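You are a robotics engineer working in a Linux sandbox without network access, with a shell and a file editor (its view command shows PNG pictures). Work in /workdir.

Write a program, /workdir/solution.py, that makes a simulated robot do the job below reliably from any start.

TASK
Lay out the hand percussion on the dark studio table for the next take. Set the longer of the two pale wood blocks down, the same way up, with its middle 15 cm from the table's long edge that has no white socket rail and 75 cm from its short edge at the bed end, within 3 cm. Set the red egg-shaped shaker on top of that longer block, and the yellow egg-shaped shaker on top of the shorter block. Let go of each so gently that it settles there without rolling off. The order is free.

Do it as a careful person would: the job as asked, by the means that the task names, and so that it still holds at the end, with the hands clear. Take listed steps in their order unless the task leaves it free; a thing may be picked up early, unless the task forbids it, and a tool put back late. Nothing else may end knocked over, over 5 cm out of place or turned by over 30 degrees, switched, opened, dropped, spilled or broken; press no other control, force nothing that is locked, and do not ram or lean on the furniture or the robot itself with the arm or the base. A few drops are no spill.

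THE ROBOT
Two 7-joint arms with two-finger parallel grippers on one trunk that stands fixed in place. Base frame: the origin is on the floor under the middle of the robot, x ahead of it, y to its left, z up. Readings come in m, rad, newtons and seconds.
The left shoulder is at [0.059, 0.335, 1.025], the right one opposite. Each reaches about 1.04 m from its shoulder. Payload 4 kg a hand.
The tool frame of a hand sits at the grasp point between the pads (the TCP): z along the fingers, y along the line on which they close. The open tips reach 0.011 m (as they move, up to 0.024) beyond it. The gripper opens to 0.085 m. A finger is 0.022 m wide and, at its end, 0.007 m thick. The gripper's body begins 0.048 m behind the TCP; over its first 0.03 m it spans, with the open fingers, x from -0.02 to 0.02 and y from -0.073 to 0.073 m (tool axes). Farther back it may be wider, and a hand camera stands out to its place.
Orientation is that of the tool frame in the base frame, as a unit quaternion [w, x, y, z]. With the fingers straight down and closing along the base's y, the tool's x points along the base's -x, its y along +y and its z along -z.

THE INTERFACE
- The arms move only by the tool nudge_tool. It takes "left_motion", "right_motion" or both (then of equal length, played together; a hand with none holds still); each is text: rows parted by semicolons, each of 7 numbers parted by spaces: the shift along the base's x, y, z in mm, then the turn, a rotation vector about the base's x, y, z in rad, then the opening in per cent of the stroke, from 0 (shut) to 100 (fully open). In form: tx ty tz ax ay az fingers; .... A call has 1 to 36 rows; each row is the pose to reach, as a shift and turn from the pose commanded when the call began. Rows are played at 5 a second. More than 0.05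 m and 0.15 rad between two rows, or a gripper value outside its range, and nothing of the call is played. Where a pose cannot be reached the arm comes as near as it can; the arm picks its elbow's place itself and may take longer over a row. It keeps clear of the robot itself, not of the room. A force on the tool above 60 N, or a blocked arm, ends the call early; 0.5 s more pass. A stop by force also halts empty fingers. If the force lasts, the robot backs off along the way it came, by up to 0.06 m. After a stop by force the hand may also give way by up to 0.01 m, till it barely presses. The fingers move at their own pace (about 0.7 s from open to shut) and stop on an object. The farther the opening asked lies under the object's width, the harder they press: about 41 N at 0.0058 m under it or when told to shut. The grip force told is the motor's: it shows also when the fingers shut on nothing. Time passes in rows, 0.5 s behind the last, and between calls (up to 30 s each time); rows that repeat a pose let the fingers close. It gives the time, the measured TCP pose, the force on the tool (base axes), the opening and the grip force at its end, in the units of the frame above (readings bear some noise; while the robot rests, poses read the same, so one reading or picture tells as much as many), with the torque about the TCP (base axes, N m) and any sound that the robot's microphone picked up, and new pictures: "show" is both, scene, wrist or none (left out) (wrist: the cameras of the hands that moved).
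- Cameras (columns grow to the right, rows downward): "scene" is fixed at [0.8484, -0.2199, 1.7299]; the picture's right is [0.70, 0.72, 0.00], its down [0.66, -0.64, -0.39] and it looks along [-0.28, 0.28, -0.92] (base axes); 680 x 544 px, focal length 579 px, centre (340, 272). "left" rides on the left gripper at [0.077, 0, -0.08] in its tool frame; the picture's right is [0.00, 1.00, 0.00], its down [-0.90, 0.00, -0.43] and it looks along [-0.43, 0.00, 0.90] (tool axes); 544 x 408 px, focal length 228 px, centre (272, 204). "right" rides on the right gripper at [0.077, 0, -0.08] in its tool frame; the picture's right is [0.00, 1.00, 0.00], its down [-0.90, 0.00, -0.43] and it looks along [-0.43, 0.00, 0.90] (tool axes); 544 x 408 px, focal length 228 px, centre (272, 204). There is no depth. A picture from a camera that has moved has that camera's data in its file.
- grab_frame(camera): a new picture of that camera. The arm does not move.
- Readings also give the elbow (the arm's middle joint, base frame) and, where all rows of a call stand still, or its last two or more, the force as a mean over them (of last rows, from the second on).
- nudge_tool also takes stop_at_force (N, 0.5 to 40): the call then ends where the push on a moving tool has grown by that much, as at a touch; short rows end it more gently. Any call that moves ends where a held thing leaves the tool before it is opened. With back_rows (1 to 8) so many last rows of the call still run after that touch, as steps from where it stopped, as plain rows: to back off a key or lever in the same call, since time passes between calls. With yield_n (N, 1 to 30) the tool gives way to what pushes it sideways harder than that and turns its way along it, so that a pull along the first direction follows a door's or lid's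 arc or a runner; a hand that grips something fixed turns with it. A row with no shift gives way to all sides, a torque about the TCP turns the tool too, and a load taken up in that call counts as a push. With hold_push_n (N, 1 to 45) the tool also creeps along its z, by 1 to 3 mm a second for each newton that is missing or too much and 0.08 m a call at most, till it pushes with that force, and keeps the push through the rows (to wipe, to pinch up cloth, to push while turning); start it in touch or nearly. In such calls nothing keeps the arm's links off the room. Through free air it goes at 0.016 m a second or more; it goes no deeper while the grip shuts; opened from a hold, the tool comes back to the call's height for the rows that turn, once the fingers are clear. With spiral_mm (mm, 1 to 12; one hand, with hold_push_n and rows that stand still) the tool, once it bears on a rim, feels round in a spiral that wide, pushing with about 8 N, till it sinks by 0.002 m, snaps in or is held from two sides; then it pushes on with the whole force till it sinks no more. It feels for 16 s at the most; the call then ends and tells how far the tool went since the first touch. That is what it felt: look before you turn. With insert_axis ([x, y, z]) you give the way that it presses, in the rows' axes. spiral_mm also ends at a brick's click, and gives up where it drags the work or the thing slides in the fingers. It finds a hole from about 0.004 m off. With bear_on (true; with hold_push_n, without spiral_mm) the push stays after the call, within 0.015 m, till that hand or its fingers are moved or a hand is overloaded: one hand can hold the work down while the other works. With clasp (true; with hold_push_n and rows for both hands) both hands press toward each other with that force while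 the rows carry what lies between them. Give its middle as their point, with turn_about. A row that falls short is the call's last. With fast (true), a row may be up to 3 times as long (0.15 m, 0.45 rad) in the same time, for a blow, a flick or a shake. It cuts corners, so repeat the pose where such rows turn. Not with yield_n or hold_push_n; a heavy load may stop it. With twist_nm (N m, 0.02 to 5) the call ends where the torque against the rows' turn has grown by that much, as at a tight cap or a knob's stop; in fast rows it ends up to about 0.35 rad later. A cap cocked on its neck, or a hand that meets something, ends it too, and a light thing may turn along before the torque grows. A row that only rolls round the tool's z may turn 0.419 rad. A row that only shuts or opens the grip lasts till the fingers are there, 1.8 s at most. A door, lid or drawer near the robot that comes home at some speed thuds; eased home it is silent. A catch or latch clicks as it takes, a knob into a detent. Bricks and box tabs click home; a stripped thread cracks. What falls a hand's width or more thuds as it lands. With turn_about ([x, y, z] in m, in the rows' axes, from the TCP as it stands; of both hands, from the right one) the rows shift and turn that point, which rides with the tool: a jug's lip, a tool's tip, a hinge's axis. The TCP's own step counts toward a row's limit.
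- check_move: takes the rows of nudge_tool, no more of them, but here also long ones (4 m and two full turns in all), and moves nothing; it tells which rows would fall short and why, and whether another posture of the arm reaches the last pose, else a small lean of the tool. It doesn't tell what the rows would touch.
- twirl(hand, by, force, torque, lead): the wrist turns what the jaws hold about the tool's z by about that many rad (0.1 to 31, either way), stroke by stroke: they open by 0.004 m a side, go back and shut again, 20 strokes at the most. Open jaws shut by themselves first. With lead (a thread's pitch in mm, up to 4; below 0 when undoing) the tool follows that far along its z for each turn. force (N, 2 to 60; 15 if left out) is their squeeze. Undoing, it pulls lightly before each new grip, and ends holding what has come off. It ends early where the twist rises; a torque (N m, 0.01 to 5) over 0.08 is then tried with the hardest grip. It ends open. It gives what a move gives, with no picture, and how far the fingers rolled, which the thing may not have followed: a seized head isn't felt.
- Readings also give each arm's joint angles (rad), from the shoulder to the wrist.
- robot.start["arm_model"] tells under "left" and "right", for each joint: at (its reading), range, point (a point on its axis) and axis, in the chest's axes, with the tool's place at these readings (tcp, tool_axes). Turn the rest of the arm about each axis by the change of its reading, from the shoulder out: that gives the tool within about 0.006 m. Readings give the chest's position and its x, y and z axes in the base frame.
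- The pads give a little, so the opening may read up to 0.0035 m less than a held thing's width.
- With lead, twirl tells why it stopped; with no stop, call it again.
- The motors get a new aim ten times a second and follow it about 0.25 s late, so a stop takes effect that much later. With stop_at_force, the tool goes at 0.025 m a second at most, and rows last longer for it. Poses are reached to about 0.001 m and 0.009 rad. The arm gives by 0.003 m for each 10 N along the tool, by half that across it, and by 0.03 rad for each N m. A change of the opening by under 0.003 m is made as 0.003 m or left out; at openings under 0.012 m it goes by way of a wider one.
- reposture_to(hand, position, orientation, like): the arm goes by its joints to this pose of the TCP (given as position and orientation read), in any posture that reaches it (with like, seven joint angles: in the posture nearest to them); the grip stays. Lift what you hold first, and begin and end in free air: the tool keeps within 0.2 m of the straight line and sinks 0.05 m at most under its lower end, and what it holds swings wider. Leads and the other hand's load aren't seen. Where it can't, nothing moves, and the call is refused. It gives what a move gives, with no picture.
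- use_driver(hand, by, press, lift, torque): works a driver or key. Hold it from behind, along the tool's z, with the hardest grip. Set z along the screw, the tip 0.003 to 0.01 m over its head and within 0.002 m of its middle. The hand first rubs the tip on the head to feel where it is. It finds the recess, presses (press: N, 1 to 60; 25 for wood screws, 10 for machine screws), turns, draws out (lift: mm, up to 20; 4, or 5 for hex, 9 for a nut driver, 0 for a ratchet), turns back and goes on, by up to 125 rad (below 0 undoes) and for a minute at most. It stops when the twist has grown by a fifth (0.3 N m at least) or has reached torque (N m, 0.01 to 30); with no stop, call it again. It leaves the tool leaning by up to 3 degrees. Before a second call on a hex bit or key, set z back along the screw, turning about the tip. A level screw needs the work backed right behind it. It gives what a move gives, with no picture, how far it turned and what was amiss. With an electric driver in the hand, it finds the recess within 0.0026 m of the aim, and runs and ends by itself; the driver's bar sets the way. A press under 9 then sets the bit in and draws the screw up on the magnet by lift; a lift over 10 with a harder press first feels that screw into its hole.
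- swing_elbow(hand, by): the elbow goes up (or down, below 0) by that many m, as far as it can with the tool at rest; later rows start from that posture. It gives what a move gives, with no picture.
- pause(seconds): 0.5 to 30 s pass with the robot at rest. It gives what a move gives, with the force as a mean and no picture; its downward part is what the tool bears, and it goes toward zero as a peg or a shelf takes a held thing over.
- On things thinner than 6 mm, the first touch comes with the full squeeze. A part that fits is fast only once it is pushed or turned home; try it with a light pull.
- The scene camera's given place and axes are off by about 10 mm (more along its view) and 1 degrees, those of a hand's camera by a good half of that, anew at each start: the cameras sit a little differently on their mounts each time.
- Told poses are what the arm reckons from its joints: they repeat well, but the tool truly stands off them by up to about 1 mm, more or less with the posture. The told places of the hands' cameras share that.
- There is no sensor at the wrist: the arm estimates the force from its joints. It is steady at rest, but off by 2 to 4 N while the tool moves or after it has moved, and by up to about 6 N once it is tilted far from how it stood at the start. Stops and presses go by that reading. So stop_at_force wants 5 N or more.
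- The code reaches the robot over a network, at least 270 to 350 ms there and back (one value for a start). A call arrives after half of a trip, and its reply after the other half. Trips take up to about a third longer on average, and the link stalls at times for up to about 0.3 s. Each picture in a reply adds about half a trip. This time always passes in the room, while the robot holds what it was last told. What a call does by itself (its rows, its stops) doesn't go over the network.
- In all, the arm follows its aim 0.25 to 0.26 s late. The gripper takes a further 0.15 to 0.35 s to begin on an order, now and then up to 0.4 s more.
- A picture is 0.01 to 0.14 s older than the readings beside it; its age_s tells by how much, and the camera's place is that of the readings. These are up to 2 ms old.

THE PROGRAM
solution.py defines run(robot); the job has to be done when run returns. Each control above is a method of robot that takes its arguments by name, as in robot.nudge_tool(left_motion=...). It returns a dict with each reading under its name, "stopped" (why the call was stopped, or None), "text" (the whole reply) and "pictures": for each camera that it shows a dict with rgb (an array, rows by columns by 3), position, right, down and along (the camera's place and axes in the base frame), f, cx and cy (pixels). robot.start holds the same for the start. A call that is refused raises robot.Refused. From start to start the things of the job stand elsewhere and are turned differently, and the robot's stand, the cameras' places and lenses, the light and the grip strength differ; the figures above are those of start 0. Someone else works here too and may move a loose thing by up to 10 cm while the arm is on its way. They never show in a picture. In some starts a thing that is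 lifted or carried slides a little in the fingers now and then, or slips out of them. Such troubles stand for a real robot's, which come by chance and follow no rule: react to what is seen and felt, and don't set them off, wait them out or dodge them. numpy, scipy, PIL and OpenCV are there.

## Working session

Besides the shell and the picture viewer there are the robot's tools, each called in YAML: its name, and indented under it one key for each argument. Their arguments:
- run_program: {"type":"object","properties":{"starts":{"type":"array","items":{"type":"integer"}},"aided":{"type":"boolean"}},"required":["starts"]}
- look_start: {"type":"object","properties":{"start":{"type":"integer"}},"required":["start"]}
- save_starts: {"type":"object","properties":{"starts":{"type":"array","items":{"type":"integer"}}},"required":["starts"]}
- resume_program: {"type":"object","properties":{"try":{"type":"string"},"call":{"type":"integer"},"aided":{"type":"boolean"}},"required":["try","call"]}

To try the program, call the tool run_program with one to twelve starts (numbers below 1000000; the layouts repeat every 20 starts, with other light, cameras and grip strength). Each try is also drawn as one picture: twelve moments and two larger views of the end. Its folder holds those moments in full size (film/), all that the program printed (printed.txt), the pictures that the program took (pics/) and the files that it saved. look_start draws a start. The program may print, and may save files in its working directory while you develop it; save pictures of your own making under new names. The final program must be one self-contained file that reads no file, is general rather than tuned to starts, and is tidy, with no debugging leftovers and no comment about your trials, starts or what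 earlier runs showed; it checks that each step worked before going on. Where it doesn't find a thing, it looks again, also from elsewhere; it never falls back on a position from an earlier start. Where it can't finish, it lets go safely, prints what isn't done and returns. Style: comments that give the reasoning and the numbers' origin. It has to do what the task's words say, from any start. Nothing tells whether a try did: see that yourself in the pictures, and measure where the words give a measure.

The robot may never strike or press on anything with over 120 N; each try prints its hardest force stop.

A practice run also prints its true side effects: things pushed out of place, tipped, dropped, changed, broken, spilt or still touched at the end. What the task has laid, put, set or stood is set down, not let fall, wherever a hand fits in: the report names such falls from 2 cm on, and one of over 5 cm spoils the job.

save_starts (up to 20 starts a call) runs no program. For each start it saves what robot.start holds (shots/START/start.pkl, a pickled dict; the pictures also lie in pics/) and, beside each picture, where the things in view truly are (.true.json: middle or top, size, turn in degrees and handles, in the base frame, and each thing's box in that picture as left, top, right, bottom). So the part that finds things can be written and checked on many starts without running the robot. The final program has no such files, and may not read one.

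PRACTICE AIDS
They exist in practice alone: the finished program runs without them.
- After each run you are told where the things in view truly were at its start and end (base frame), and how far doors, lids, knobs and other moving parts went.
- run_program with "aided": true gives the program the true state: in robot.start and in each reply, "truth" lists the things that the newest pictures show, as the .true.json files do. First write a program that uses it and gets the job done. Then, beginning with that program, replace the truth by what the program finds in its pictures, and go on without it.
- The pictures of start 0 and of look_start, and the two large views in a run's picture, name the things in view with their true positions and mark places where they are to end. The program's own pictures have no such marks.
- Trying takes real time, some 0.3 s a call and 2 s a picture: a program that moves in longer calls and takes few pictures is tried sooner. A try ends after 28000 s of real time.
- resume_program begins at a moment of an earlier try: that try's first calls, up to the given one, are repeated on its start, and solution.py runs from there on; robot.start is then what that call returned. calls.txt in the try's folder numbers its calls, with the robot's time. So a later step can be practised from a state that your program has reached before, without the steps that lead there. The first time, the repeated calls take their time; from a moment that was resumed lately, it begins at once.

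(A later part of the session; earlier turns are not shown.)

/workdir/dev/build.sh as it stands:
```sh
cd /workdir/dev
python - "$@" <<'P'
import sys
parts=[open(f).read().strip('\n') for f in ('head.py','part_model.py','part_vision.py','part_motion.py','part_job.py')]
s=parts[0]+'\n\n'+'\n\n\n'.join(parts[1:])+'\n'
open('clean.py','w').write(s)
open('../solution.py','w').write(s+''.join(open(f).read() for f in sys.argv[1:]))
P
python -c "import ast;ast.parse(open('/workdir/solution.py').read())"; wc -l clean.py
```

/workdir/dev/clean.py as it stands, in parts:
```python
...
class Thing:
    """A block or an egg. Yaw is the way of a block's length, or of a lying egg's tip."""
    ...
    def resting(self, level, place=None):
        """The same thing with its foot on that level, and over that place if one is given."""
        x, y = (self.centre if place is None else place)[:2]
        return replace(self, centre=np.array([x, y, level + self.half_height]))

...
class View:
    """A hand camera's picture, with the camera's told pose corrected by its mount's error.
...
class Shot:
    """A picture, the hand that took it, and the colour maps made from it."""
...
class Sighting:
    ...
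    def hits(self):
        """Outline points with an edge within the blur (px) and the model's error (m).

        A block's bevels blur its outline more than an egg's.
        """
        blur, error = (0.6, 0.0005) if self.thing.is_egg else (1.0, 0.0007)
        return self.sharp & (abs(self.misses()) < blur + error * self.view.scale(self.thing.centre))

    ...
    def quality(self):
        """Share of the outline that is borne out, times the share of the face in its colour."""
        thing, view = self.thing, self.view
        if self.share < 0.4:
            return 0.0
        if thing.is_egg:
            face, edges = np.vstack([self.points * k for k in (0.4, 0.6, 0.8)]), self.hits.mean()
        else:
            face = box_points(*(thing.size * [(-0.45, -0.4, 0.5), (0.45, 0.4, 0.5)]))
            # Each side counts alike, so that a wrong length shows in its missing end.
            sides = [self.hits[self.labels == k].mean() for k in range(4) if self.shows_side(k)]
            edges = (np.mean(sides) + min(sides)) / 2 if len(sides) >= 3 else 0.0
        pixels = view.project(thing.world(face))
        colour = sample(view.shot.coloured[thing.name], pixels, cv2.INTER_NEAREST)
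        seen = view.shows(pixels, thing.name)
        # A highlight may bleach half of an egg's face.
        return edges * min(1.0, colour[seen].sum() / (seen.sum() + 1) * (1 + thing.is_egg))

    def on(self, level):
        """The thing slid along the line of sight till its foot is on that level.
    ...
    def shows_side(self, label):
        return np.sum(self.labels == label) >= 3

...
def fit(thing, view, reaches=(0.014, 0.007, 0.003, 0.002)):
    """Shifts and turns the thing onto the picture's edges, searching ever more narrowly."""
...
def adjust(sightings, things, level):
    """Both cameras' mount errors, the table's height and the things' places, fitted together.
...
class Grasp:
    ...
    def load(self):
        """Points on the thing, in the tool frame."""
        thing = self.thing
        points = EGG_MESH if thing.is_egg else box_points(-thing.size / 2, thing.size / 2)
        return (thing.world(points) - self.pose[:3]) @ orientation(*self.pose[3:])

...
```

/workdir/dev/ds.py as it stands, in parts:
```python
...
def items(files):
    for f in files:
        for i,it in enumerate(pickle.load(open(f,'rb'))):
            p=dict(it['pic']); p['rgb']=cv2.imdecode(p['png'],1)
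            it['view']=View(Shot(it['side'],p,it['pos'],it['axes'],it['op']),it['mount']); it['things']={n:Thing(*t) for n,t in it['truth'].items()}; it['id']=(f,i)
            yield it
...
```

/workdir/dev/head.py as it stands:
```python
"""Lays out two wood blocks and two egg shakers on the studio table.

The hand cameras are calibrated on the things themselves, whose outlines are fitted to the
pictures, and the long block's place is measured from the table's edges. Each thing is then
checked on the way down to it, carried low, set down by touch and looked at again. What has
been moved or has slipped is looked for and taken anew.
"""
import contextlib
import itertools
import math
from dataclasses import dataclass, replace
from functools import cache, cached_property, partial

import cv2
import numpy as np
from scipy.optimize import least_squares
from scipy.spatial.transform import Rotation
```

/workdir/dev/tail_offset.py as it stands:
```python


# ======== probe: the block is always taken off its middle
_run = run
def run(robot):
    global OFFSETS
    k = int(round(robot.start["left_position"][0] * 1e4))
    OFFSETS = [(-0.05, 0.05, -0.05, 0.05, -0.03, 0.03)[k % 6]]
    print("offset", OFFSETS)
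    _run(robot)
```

run_program:
  starts: [703,704,718,713,728]
  aided: false

```text
start 703: the program ran to its end; ended at 215 s after 91 calls; force stops 0; side effects: none; picture: runs/074_start703/film.png
truly, at the start (base frame, m): wood block middle [0.762, -0.239, 0.746], turned 20.0 degrees; studio table front top [0.78, 0.01, 0.725], turned 0.0 degrees; egg shaker middle [0.705, -0.129, 0.752], turned 160.0 degrees; egg shaker middle [0.888, 0.145, 0.752], turned -84.0 degrees; wood block middle [0.862, 0.385, 0.746], turned -110.0 degrees; egg shaker middle [0.72, 0.13, 0.752], turned 0.0 degrees
truly, at the end (base frame, m): wood block middle [0.802, 0.02, 0.746], turned 21.0 degrees; studio table front top [0.78, 0.01, 0.725], turned 0.0 degrees; egg shaker middle [0.801, 0.021, 0.795], turned -174.0 degrees; egg shaker middle [0.862, 0.385, 0.795], turned -84.0 degrees; wood block middle [0.862, 0.385, 0.746], turned -110.0 degrees; egg shaker middle [0.72, 0.13, 0.752], turned 0.0 degrees; rechargeable battery middle [0.947, -0.429, 0.735], turned -90.0 degrees; cassette middle [0.965, 0.39, 0.731], turned -86.0 degrees; rechargeable battery middle [0.975, -0.429, 0.735], turned -90.0 degrees; purple instrument cable plug middle [0.991, -0.335, 0.731], turned -91.0 degrees
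truly, parts that move: drum machine step eight button slides from 0 (shut) to 3 (open) mm: -0 at the start, -0 to -0 on the way, -0 at the end; drum machine step seven button slides from 0 (shut) to 3 (open) mm: -0 at the start, -0 to -0 on the way, -0 at the end; drum machine step six button slides from 0 (shut) to 3 (open) mm: -0 at the start, -0 to -0 on the way, -0 at the end; drum machine fill button slides from 0 (shut) to 3 (open) mm: -0 at the start, -0 to -0 on the way, -0 at the end; drum machine step five button slides from 0 (shut) to 3 (open) mm: -0 at the start, -0 to -0 on the way, -0 at the end; practice pad power button slides from 0 (shut) to 3 (open) mm: -0 at the start, -0 to -0 on the way, -0 at the end; drum machine step one button slides from 0 (shut) to 3 (open) mm: -0 at the start, -0 to -0 on the way, -0 at the end; drum machine step two button slides from 0 (shut) to 3 (open) mm: -0 at the start, -0 to -0 on the way, -0 at the end
offset [-0.05]
the long block has moved
done: the yellow egg is on the short block
done: the long block is at its place
done: the red egg is on the long block

start 704: the program ran to its end; ended at 212 s after 85 calls; force stops 0; side effects: none; picture: runs/074_start704/film.png
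truly, at the start (base frame, m): wood block middle [0.629, -0.284, 0.746], turned 20.0 degrees; studio table front top [0.68, 0.06, 0.725], turned 0.0 degrees; egg shaker middle [0.68, -0.134, 0.752], turned -138.0 degrees; egg shaker middle [0.782, 0.227, 0.752], turned 176.0 degrees; wood block middle [0.729, 0.338, 0.746], turned -82.0 degrees; egg shaker middle [0.62, 0.18, 0.752], turned 0.0 degrees
truly, at the end (base frame, m): wood block middle [0.699, 0.071, 0.746], turned 20.0 degrees; studio table front top [0.68, 0.06, 0.725], turned 0.0 degrees; egg shaker middle [0.699, 0.07, 0.795], turned -139.0 degrees; egg shaker middle [0.73, 0.338, 0.795], turned 176.0 degrees; wood block middle [0.729, 0.338, 0.746], turned -82.0 degrees; egg shaker middle [0.62, 0.18, 0.752], turned 0.0 degrees; rechargeable battery middle [0.847, -0.379, 0.735], turned -90.0 degrees; rechargeable battery middle [0.875, -0.379, 0.735], turned -90.0 degrees; red patch cable plug middle [0.879, 0.286, 0.729], turned -91.0 degrees; parts tray middle [0.875, -0.41, 0.734], turned -90.0 degrees; cassette middle [0.865, 0.44, 0.731], turned -86.0 degrees; purple instrument cable plug middle [0.891, -0.285, 0.731], turned -91.0 degrees; nine volt battery middle [0.875, -0.445, 0.737], turned 0.0 degrees; red patch cable plug middle [0.879, 0.234, 0.729], turned 90.0 degrees; alkaline battery middle [0.903, -0.379, 0.735], turned -90.0 degrees; purple instrument cable plug middle [0.891, -0.215, 0.731], turned 91.0 degrees
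truly, parts that move: drum machine step eight button slides from 0 (shut) to 3 (open) mm: -0 at the start, -0 to -0 on the way, -0 at the end; drum machine step seven button slides from 0 (shut) to 3 (open) mm: -0 at the start, -0 to -0 on the way, -0 at the end; drum machine fill button slides from 0 (shut) to 3 (open) mm: -0 at the start, -0 to -0 on the way, -0 at the end; drum machine clear button slides from 0 (shut) to 3 (open) mm: -0 at the start, -0 to -0 on the way, -0 at the end; drum machine play button slides from 0 (shut) to 3 (open) mm: -0 at the start, -0 to -0 on the way, -0 at the end; drum machine step three button slides from 0 (shut) to 3 (open) mm: -0 at the start, -0 to -0 on the way, -0 at the end; drum machine step four button slides from 0 (shut) to 3 (open) mm: -0 at the start, -0 to -0 on the way, -0 at the end; drum machine step two button slides from 0 (shut) to 3 (open) mm: -0 at the start, -0 to -0 on the way, -0 at the end
offset [0.05]
done: the yellow egg is on the short block
done: the long block is at its place
done: the red egg is on the long block

start 718: the program ran to its end; ended at 333 s after 129 calls; force stops 0; side effects: none; picture: runs/074_start718/film.png
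truly, at the start (base frame, m): wood block middle [0.769, -0.469, 0.746], turned 20.0 degrees; studio table front top [0.78, -0.04, 0.725], turned 0.0 degrees; egg shaker middle [0.77, -0.293, 0.752], turned 119.0 degrees; egg shaker middle [0.816, 0.173, 0.752], turned 7.0 degrees; wood block middle [0.79, 0.25, 0.746], turned 0.0 degrees; egg shaker middle [0.72, 0.08, 0.752], turned 0.0 degrees; rechargeable battery middle [0.947, -0.479, 0.735], turned -90.0 degrees
truly, at the end (base frame, m): wood block middle [0.769, -0.469, 0.746], turned 20.0 degrees; studio table front top [0.78, -0.04, 0.725], turned 0.0 degrees; egg shaker middle [0.8, -0.589, 0.752], turned 117.0 degrees; egg shaker middle [0.79, 0.25, 0.795], turned 8.0 degrees; wood block middle [0.79, 0.25, 0.746], turned 0.0 degrees; egg shaker middle [0.72, 0.08, 0.752], turned 0.0 degrees; cassette middle [0.965, 0.34, 0.731], turned -86.0 degrees; drum machine step eight button middle [0.973, 0.462, 0.768], slid to -0.0 (shut 0.0, open 0.003); rechargeable battery middle [0.947, -0.479, 0.735], turned -90.0 degrees; drum machine step seven button middle [0.973, 0.49, 0.768], slid to -0.0 (shut 0.0, open 0.003)
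truly, parts that move: drum machine step eight button slides from 0 (shut) to 3 (open) mm: -0 at the start, -0 to -0 on the way, -0 at the end; practice pad power button slides from 0 (shut) to 3 (open) mm: -0 at the start, -0 to -0 on the way, -0 at the end; drum machine step seven button slides from 0 (shut) to 3 (open) mm: -0 at the start, -0 to -0 on the way, -0 at the end; drum machine step six button slides from 0 (shut) to 3 (open) mm: -0 at the start, -0 to -0 on the way, -0 at the end; drum machine step five button slides from 0 (shut) to 3 (open) mm: -0 at the start, -0 to -0 on the way, -0 at the end; drum machine step one button slides from 0 (shut) to 3 (open) mm: -0 at the start, -0 to -0 on the way, -0 at the end; drum machine step two button slides from 0 (shut) to 3 (open) mm: -0 at the start, -0 to -0 on the way, -0 at the end; drum machine step three button slides from 0 (shut) to 3 (open) mm: -0 at the start, -0 to -0 on the way, -0 at the end
offset [-0.05]
the long block is not where it was
the long block is not where it was
the long block is not where it was
the long block is not where it was
the long block is not where it was
the long block is not where it was
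the long block is not where it was
the long block is not where it was
the long block is not where it was
done: the yellow egg is on the short block
NOT DONE: the long block is not at its place
NOT DONE: the red egg is not on the long block

start 713: the program ran to its end; ended at 307 s after 117 calls; force stops 0; side effects: none; picture: runs/074_start713/film.png
truly, at the start (base frame, m): wood block middle [0.733, -0.065, 0.746], turned 20.0 degrees; studio table front top [0.78, 0.06, 0.725], turned 0.0 degrees; egg shaker middle [0.865, -0.148, 0.752], turned 146.0 degrees; egg shaker middle [0.669, 0.083, 0.752], turned -15.0 degrees; wood block middle [0.807, 0.456, 0.746], turned -108.0 degrees; egg shaker middle [0.72, 0.18, 0.752], turned 0.0 degrees
truly, at the end (base frame, m): wood block middle [0.8, 0.068, 0.746], turned 19.0 degrees; studio table front top [0.78, 0.06, 0.725], turned 0.0 degrees; egg shaker middle [0.801, 0.07, 0.795], turned 147.0 degrees; egg shaker middle [0.808, 0.456, 0.795], turned 21.0 degrees; wood block middle [0.807, 0.456, 0.746], turned -107.0 degrees; egg shaker middle [0.72, 0.18, 0.752], turned 0.0 degrees; rechargeable battery middle [0.947, -0.379, 0.735], turned -90.0 degrees; rechargeable battery middle [0.975, -0.379, 0.735], turned -90.0 degrees; red patch cable plug middle [0.979, 0.286, 0.729], turned -91.0 degrees; cassette middle [0.965, 0.44, 0.731], turned -86.0 degrees; parts tray middle [0.975, -0.41, 0.734], turned -90.0 degrees; nine volt battery middle [0.975, -0.445, 0.737], turned 0.0 degrees
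truly, parts that move: drum machine step three button slides from 0 (shut) to 3 (open) mm: -0 at the start, -0 to -0 on the way, -0 at the end; drum machine step four button slides from 0 (shut) to 3 (open) mm: -0 at the start, -0 to -0 on the way, -0 at the end; drum machine step two button slides from 0 (shut) to 3 (open) mm: -0 at the start, -0 to -0 on the way, -0 at the end; drum machine step five button slides from 0 (shut) to 3 (open) mm: -0 at the start, -0 to -0 on the way, -0 at the end; drum machine step one button slides from 0 (shut) to 3 (open) mm: -0 at the start, -0 to -0 on the way, -0 at the end; practice pad power button slides from 0 (shut) to 3 (open) mm: -0 at the start, -0 to -0 on the way, -0 at the end; drum machine step six button slides from 0 (shut) to 3 (open) mm: -0 at the start, -0 to -0 on the way, -0 at the end; drum machine step seven button slides from 0 (shut) to 3 (open) mm: -0 at the start, -0 to -0 on the way, -0 at the end
offset [0.05]
the yellow egg has slid in the fingers and is set down beside its block
the long block is not where it was
the long block is not in the fingers
done: the yellow egg is on the short block
done: the long block is at its place
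done: the red egg is on the long block

start 728: the program ran to its end; ended at 260 s after 109 calls; force stops 0; side effects: none; picture: runs/074_start728/film.png
truly, at the start (base frame, m): wood block middle [0.722, -0.392, 0.746], turned 20.0 degrees; studio table front top [0.73, 0.01, 0.725], turned 0.0 degrees; egg shaker middle [0.744, -0.195, 0.752], turned 116.0 degrees; egg shaker middle [0.828, 0.21, 0.752], turned -107.0 degrees; wood block middle [0.696, 0.295, 0.746], turned 75.0 degrees; egg shaker middle [0.67, 0.13, 0.752], turned 0.0 degrees
truly, at the end (base frame, m): wood block middle [0.753, 0.02, 0.746], turned 20.0 degrees; studio table front top [0.73, 0.01, 0.725], turned 0.0 degrees; egg shaker middle [0.752, 0.02, 0.795], turned 129.0 degrees; egg shaker middle [0.697, 0.296, 0.795], turned -110.0 degrees; wood block middle [0.696, 0.295, 0.746], turned 75.0 degrees; egg shaker middle [0.67, 0.13, 0.752], turned 0.0 degrees; rechargeable battery middle [0.897, -0.429, 0.735], turned -90.0 degrees; cassette middle [0.915, 0.39, 0.731], turned -86.0 degrees; rechargeable battery middle [0.925, -0.429, 0.735], turned -90.0 degrees; purple instrument cable plug middle [0.941, -0.335, 0.731], turned -91.0 degrees; drum machine step eight button middle [0.923, 0.512, 0.768], slid to -0.0 (shut 0.0, open 0.003); purple instrument cable plug middle [0.941, -0.265, 0.731], turned 91.0 degrees; red patch cable plug middle [0.929, 0.236, 0.729], turned -91.0 degrees; parts tray middle [0.925, -0.46, 0.734], turned -90.0 degrees; nine volt battery middle [0.925, -0.495, 0.737], turned 0.0 degrees; green patch cable plug middle [0.929, -0.187, 0.729], turned -91.0 degrees
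truly, parts that move: drum machine step eight button slides from 0 (shut) to 3 (open) mm: -0 at the start, -0 to -0 on the way, -0 at the end; drum machine step seven button slides from 0 (shut) to 3 (open) mm: -0 at the start, -0 to -0 on the way, -0 at the end; practice pad power button slides from 0 (shut) to 3 (open) mm: -0 at the start, -0 to -0 on the way, -0 at the end; drum machine step one button slides from 0 (shut) to 3 (open) mm: -0 at the start, -0 to -0 on the way, -0 at the end; drum machine step two button slides from 0 (shut) to 3 (open) mm: -0 at the start, -0 to -0 on the way, -0 at the end; drum machine step three button slides from 0 (shut) to 3 (open) mm: -0 at the start, -0 to -0 on the way, -0 at the end; drum machine step four button slides from 0 (shut) to 3 (open) mm: -0 at the start, -0 to -0 on the way, -0 at the end; drum machine step five button slides from 0 (shut) to 3 (open) mm: -0 at the start, -0 to -0 on the way, -0 at the end
offset [0.03]
the yellow egg has slid in the fingers and is set down beside its block
done: the yellow egg is on the short block
done: the long block is at its place
done: the red egg is on the long block
```

```bash
cd /workdir/dev && bash build.sh && cmp ../solution.py clean.py && echo "clean build restored"
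```

```text
1376 clean.py
clean build restored
```

```bash
cd /workdir/runs/074_start718 && python - <<'P'
import json,glob,cv2,numpy as np
fs=sorted(glob.glob('pics/*_right.json'))
rows=[(f,json.load(open(f))) for f in fs]
sel=[(f,d) for f,d in rows if int(f[5:8])>60][:14]
for f,d in sel: print(f[5:8],d['position'],d['along'])
ims=[cv2.imread(f.replace('.json','.png')) for f,d in sel]
low=sorted(range(len(sel)),key=lambda i:sel[i][1]['position'][2])[:1]
i=low[0]
cv2.imwrite('/tmp/m718.png',np.hstack([ims[max(i-1,0)],ims[i]])); print(sel[i][0])
P
```

```text
062 [0.7517, -0.5873, 0.9958] [-0.0102, 0.0006, -1.0]
064 [0.7508, -0.473, 0.9845] [-0.0088, -0.0011, -1.0]
067 [0.7508, -0.4721, 0.92] [-0.0148, -0.0066, -0.9999]
068 [0.7509, -0.4718, 0.8598] [-0.0151, -0.0067, -0.9999]
072 [0.7229, -0.4673, 0.9964] [-0.0116, 0.0058, -0.9999]
075 [0.7495, -0.4733, 0.9856] [-0.0062, 0.0006, -1.0]
077 [0.7504, -0.4725, 0.9204] [-0.0128, -0.005, -0.9999]
079 [0.7502, -0.474, 0.8613] [-0.0083, -0.0006, -1.0]
083 [0.7233, -0.4668, 0.9951] [-0.0135, 0.0043, -0.9999]
085 [0.7681, -0.4643, 0.9802] [-0.1745, -0.0598, -0.9828]
088 [0.7678, -0.4661, 0.9123] [-0.1718, -0.0617, -0.9832]
089 [0.7684, -0.466, 0.853] [-0.1711, -0.0601, -0.9834]
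093 [0.723, -0.4666, 0.9959] [-0.0107, 0.0012, -1.0]
095 [0.742, -0.4768, 0.9872] [0.0651, 0.0283, -0.9975]
pics/089_right.json
```

View /tmp/m718.png

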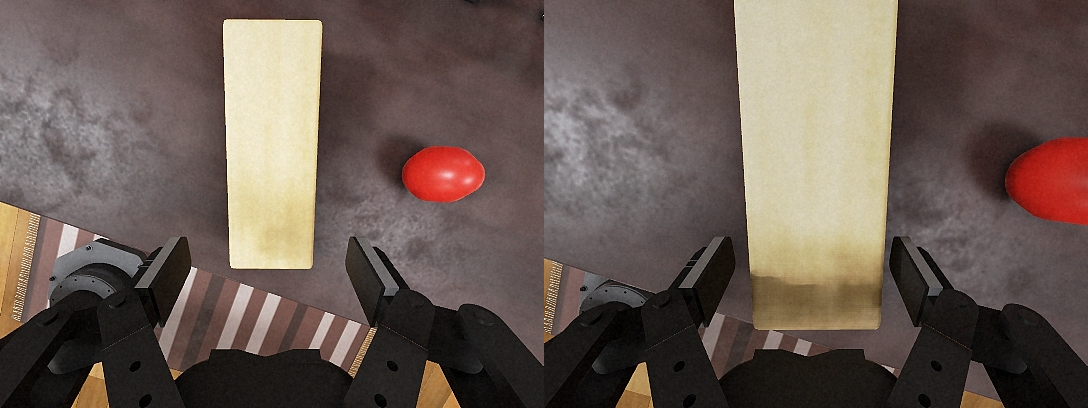

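```bash
cd /workdir/dev && cat > t_off.py <<'P'
import json,glob,cv2,numpy as np,math,sys,importlib
S=importlib.import_module(sys.argv[1])
def view(f):
    d=json.load(open(f)); p={k:np.array(v) if isinstance(v,list) else v for k,v in d.items()}
    p['rgb']=cv2.imread(f.replace('.json','.png'))[...,::-1].copy()
    C=np.column_stack([p['right'],p['down'],p['along']])
    T=np.column_stack([[0,1,0],[-0.903,0,-0.43],[-0.43,0,0.903]])
    A=C@T.T; pos=p['position']-A@S.CAMERA
    return S.View(S.Shot('right',p,pos,A,0.085),np.zeros(6))
b=S.Thing('long block',np.array([0.769,-0.469,0]),math.radians(20)).resting(0.725)
for f in sorted(glob.glob('/workdir/runs/074_start718/pics/*_right.json')):
    n=int(f.split('/')[-1][:3])
    if n<63 or json.load(open(f))['position'][2]>0.87: continue
    v=view(f); s=S.fit(b,v)
    print(n,'share %.2f q %.2f'%(s.share,s.quality),[(int((s.labels==k).sum()),int(s.hits[s.labels==k].sum())) for k in range(4)],np.round(1000*(s.on(0.725).centre-b.centre)))
P
python t_off.py clean
```

```text
68 share 0.85 q 0.68 [(30, 28), (11, 7), (30, 28), (0, 0)] [-7.  1.  0.]
79 share 0.82 q 0.99 [(29, 29), (11, 11), (29, 29), (0, 0)] [1. 4. 0.]
89 share 0.77 q 0.99 [(27, 27), (11, 11), (27, 27), (0, 0)] [1. 4. 0.]
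99 share 0.85 q 0.99 [(30, 30), (11, 11), (30, 30), (0, 0)] [1. 4. 0.]
109 share 0.82 q 0.99 [(29, 29), (11, 11), (29, 29), (0, 0)] [1. 4. 0.]
118 share 0.77 q 0.96 [(27, 27), (11, 11), (27, 26), (0, 0)] [1. 4. 0.]
128 share 0.87 q 0.99 [(31, 31), (11, 11), (31, 31), (0, 0)] [2. 4. 0.]
137 share 0.82 q 0.99 [(29, 29), (11, 11), (29, 29), (0, 0)] [1. 4. 0.]
147 share 0.82 q 0.99 [(29, 29), (11, 11), (29, 29), (0, 0)] [1. 4. 0.]
```

```bash
cd /workdir/dev && cat > t_off2.py <<'P'
exec(open('t_off.py').read().split("for f in sorted")[0])
things={'long block':b,'red egg':S.Thing('red egg',np.array([0.77,-0.293,0])).resting(0.725)}
fs=sorted(glob.glob('/workdir/runs/074_start718/pics/*_right.json'))
ss=[]
for f in fs[1:6]:
    v=view(f); v=S.View(v.shot)
    for t in things.values():
        s=S.fit(t,v)
        if s.quality>0.7: ss.append(s)
mounts,level,th,miss=S.adjust(ss,things,0.725)
print(len(ss),np.round(mounts['right'],4),round(level,4),round(miss,2))
for f in fs:
    n=int(f.split('/')[-1][:3])
    if n<63 or json.load(open(f))['position'][2]>0.87: continue
    v=S.View(view(f).shot,mounts['right']); s=S.fit(th['long block'],v)
    print(n,'share %.2f q %.2f'%(s.share,s.quality),[(int((s.labels==k).sum()),int(s.hits[s.labels==k].sum())) for k in range(4)],np.round(1000*(s.on(level).centre-th['long block'].centre)))
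P
python t_off2.py clean
```

```text
10 [ 0.0021  0.0053 -0.0095 -0.0012  0.0021 -0.009 ] 0.726 0.16
68 share 0.65 q 0.00 [(28, 28), (0, 0), (27, 26), (0, 0)] [-0.  0.  0.]
79 share 0.67 q 0.00 [(28, 28), (0, 0), (28, 28), (0, 0)] [-0.  0.  0.]
89 share 0.58 q 0.00 [(26, 26), (0, 0), (23, 23), (0, 0)] [-1. -0.  0.]
99 share 0.70 q 0.00 [(30, 30), (0, 0), (29, 29), (0, 0)] [-0.  0.  0.]
109 share 0.69 q 0.00 [(29, 29), (0, 0), (29, 29), (0, 0)] [-0.  0.  0.]
118 share 0.60 q 0.00 [(25, 25), (0, 0), (25, 25), (0, 0)] [-0.  0.  0.]
128 share 0.71 q 0.00 [(30, 30), (0, 0), (30, 30), (0, 0)] [-1.  0.  0.]
137 share 0.67 q 0.00 [(28, 28), (0, 0), (28, 28), (0, 0)] [-0.  0.  0.]
147 share 0.69 q 0.00 [(29, 29), (0, 0), (29, 29), (0, 0)] [-0.  0.  0.]
```

```bash
cd /workdir/dev && python - <<'P'
def sub(f,a,b):
    s=open(f).read(); assert s.count(a)==1,(f,a,s.count(a)); open(f,'w').write(s.replace(a,b))
sub('part_vision.py','''            edges = (np.mean(sides) + min(sides)) / 2 if len(sides) >= 3 else 0.0
''','''            # From close by both ends may be out of sight; then the two long sides have to do.
            enough = len(sides) >= 3 or self.shows_side(0) and self.shows_side(2)
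            edges = (np.mean(sides) + min(sides)) / 2 if enough else 0.0
''')
P
bash build.sh; awk 'length>100' clean.py; python t_off2.py clean | tail -9 | cut -c1-24 | tr '\n' ';'; bash build.sh tail_offset.py
```

```text
1378 clean.py
68 share 0.65 q 0.96 [(2;79 share 0.67 q 0.99 [(2;89 share 0.58 q 0.99 [(2;99 share 0.70 q 0.99 [(3;109 share 0.69 q 0.99 [(;118 share 0.60 q 0.99 [(;128 share 0.71 q 0.99 [(;137 share 0.67 q 0.99 [(;147 share 0.69 q 0.99 [(;1378 clean.py
```

run_program:
  starts: [718,712]
  aided: false

```text
start 718: the program ran to its end; ended at 249 s after 99 calls; force stops 0; side effects: none; picture: runs/075_start718/film.png
truly, at the start (base frame, m): wood block middle [0.769, -0.469, 0.746], turned 20.0 degrees; studio table front top [0.78, -0.04, 0.725], turned 0.0 degrees; egg shaker middle [0.77, -0.293, 0.752], turned 119.0 degrees; egg shaker middle [0.816, 0.173, 0.752], turned 7.0 degrees; wood block middle [0.79, 0.25, 0.746], turned 0.0 degrees; egg shaker middle [0.72, 0.08, 0.752], turned 0.0 degrees; rechargeable battery middle [0.947, -0.479, 0.735], turned -90.0 degrees
truly, at the end (base frame, m): wood block middle [0.801, -0.027, 0.746], turned 20.0 degrees; studio table front top [0.78, -0.04, 0.725], turned 0.0 degrees; egg shaker middle [0.802, -0.025, 0.795], turned 145.0 degrees; egg shaker middle [0.79, 0.25, 0.795], turned 7.0 degrees; wood block middle [0.79, 0.25, 0.746], turned 0.0 degrees; egg shaker middle [0.72, 0.08, 0.752], turned 0.0 degrees; cassette middle [0.965, 0.34, 0.731], turned -86.0 degrees; drum machine step eight button middle [0.973, 0.462, 0.768], slid to -0.0 (shut 0.0, open 0.003); rechargeable battery middle [0.947, -0.479, 0.735], turned -90.0 degrees; drum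 machine step seven button middle [0.973, 0.49, 0.768], slid to -0.0 (shut 0.0, open 0.003); purple instrument cable plug middle [0.991, -0.315, 0.731], turned 91.0 degrees
truly, parts that move: drum machine step eight button slides from 0 (shut) to 3 (open) mm: -0 at the start, -0 to -0 on the way, -0 at the end; practice pad power button slides from 0 (shut) to 3 (open) mm: -0 at the start, -0 to -0 on the way, -0 at the end; drum machine step seven button slides from 0 (shut) to 3 (open) mm: -0 at the start, -0 to -0 on the way, -0 at the end; drum machine step six button slides from 0 (shut) to 3 (open) mm: -0 at the start, -0 to -0 on the way, -0 at the end; drum machine step five button slides from 0 (shut) to 3 (open) mm: -0 at the start, -0 to -0 on the way, -0 at the end; drum machine step one button slides from 0 (shut) to 3 (open) mm: -0 at the start, -0 to -0 on the way, -0 at the end; drum machine step two button slides from 0 (shut) to 3 (open) mm: -0 at the start, -0 to -0 on the way, -0 at the end; drum machine step three button slides from 0 (shut) to 3 (open) mm: -0 at the start, -0 to -0 on the way, -0 at the end
offset [-0.05]
the long block is not in the fingers
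done: the yellow egg is on the short block
done: the long block is at its place
done: the red egg is on the long block

start 712: the program ran to its end; ended at 236 s after 101 calls; force stops 0; side effects: none; picture: runs/075_start712/film.png
truly, at the start (base frame, m): wood block middle [0.711, -0.239, 0.746], turned 20.0 degrees; studio table front top [0.68, 0.06, 0.725], turned 0.0 degrees; egg shaker middle [0.681, -0.068, 0.752], turned 152.0 degrees; egg shaker middle [0.647, 0.405, 0.752], turned -164.0 degrees; wood block middle [0.753, 0.48, 0.746], turned 109.0 degrees; egg shaker middle [0.62, 0.18, 0.752], turned 0.0 degrees
truly, at the end (base frame, m): wood block middle [0.702, 0.066, 0.746], turned 12.0 degrees; studio table front top [0.68, 0.06, 0.725], turned 0.0 degrees; egg shaker middle [0.702, 0.067, 0.795], turned 178.0 degrees; egg shaker middle [0.753, 0.48, 0.795], turned -163.0 degrees; wood block middle [0.753, 0.48, 0.746], turned 109.0 degrees; egg shaker middle [0.62, 0.18, 0.752], turned 0.0 degrees; rechargeable battery middle [0.847, -0.379, 0.735], turned -90.0 degrees; rechargeable battery middle [0.875, -0.379, 0.735], turned -90.0 degrees; red patch cable plug middle [0.879, 0.286, 0.729], turned -91.0 degrees; parts tray middle [0.875, -0.41, 0.734], turned -90.0 degrees; cassette middle [0.865, 0.44, 0.731], turned -86.0 degrees; nine volt battery middle [0.875, -0.445, 0.737], turned 0.0 degrees; purple instrument cable plug middle [0.891, -0.285, 0.731], turned -91.0 degrees; red patch cable plug middle [0.879, 0.234, 0.729], turned 90.0 degrees; alkaline battery middle [0.903, -0.379, 0.735], turned -90.0 degrees; purple instrument cable plug middle [0.891, -0.215, 0.731], turned 91.0 degrees
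truly, parts that move: drum machine step eight button slides from 0 (shut) to 3 (open) mm: -0 at the start, -0 to -0 on the way, -0 at the end; drum machine step seven button slides from 0 (shut) to 3 (open) mm: -0 at the start, -0 to -0 on the way, -0 at the end; drum machine step six button slides from 0 (shut) to 3 (open) mm: -0 at the start, -0 to -0 on the way, -0 at the end; drum machine fill button slides from 0 (shut) to 3 (open) mm: -0 at the start, -0 to -0 on the way, -0 at the end; drum machine step five button slides from 0 (shut) to 3 (open) mm: -0 at the start, -0 to -0 on the way, -0 at the end; drum machine step four button slides from 0 (shut) to 3 (open) mm: -0 at the start, -0 to -0 on the way, -0 at the end; drum machine step three button slides from 0 (shut) to 3 (open) mm: -0 at the start, -0 to -0 on the way, -0 at the end; drum machine step two button slides from 0 (shut) to 3 (open) mm: -0 at the start, -0 to -0 on the way, -0 at the end
offset [-0.03]
the long block is not in the fingers
done: the yellow egg is on the short block
done: the long block is at its place
done: the red egg is on the long block
```

```bash
cd /workdir/dev && bash build.sh && cmp ../solution.py clean.py && cp clean.py v076.py && echo "clean build restored"
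```

```text
1378 clean.py
clean build restored
```

View /workdir/runs/075_start712/film.png

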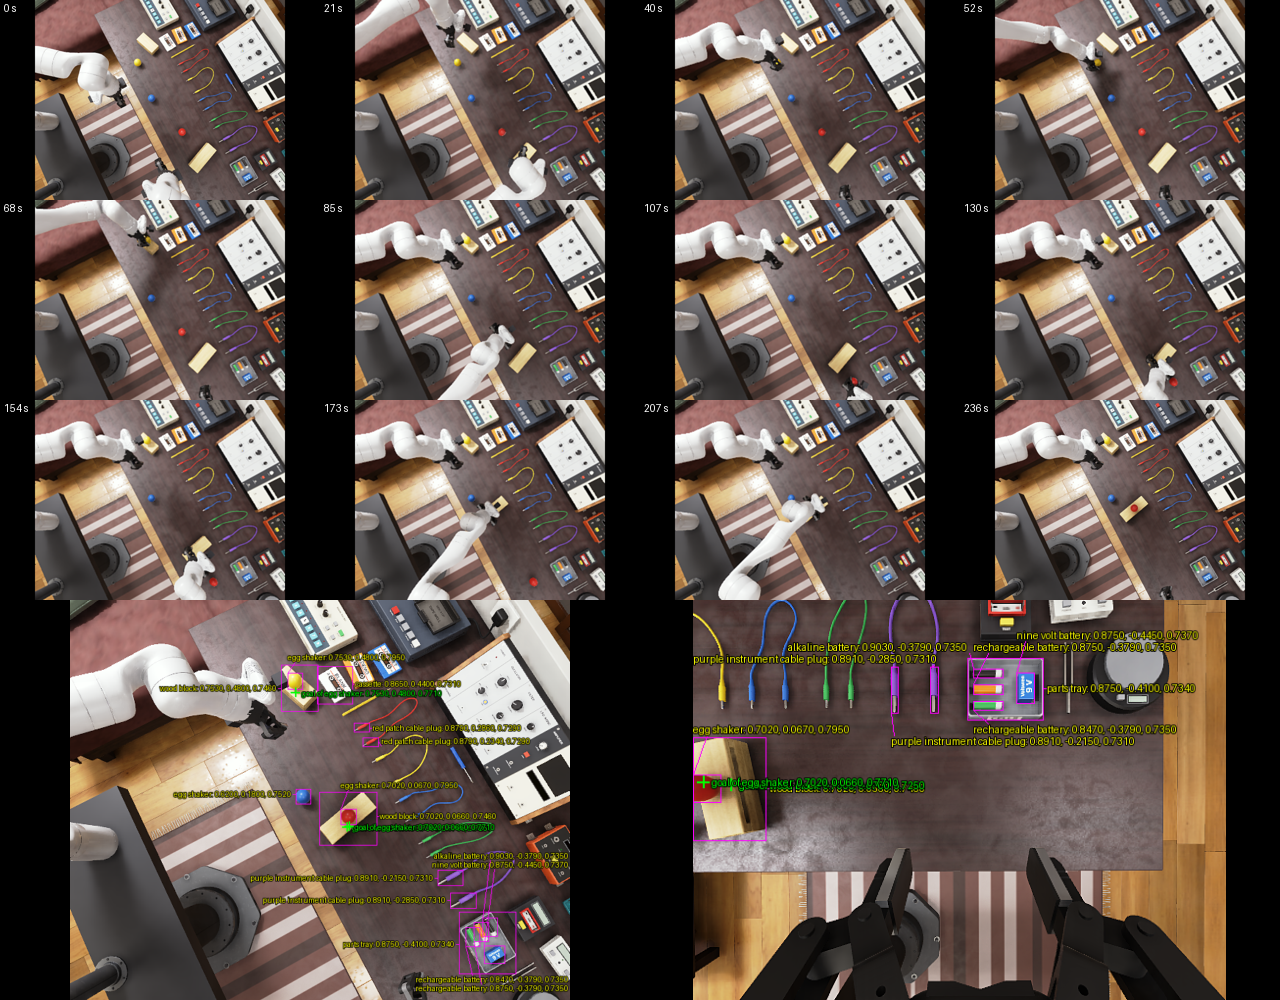

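```bash
cd /workdir && grep -l "long block is not in the fingers" runs/*/printed.txt | sed 's/runs\///; s/\/printed.txt//' | tr '\n' ' '; echo; ls -d runs/*_start* | wc -l
```

```text
010_start41 010_start43 010_start48 010_start49 014_start204 014_start205 014_start216 016_start205 018_start303 018_start312 019_start400 019_start411 051_start427 051_start428 052_start443 061_start457 062_start462 070_start710 074_start713 075_start712 075_start718 
216
```

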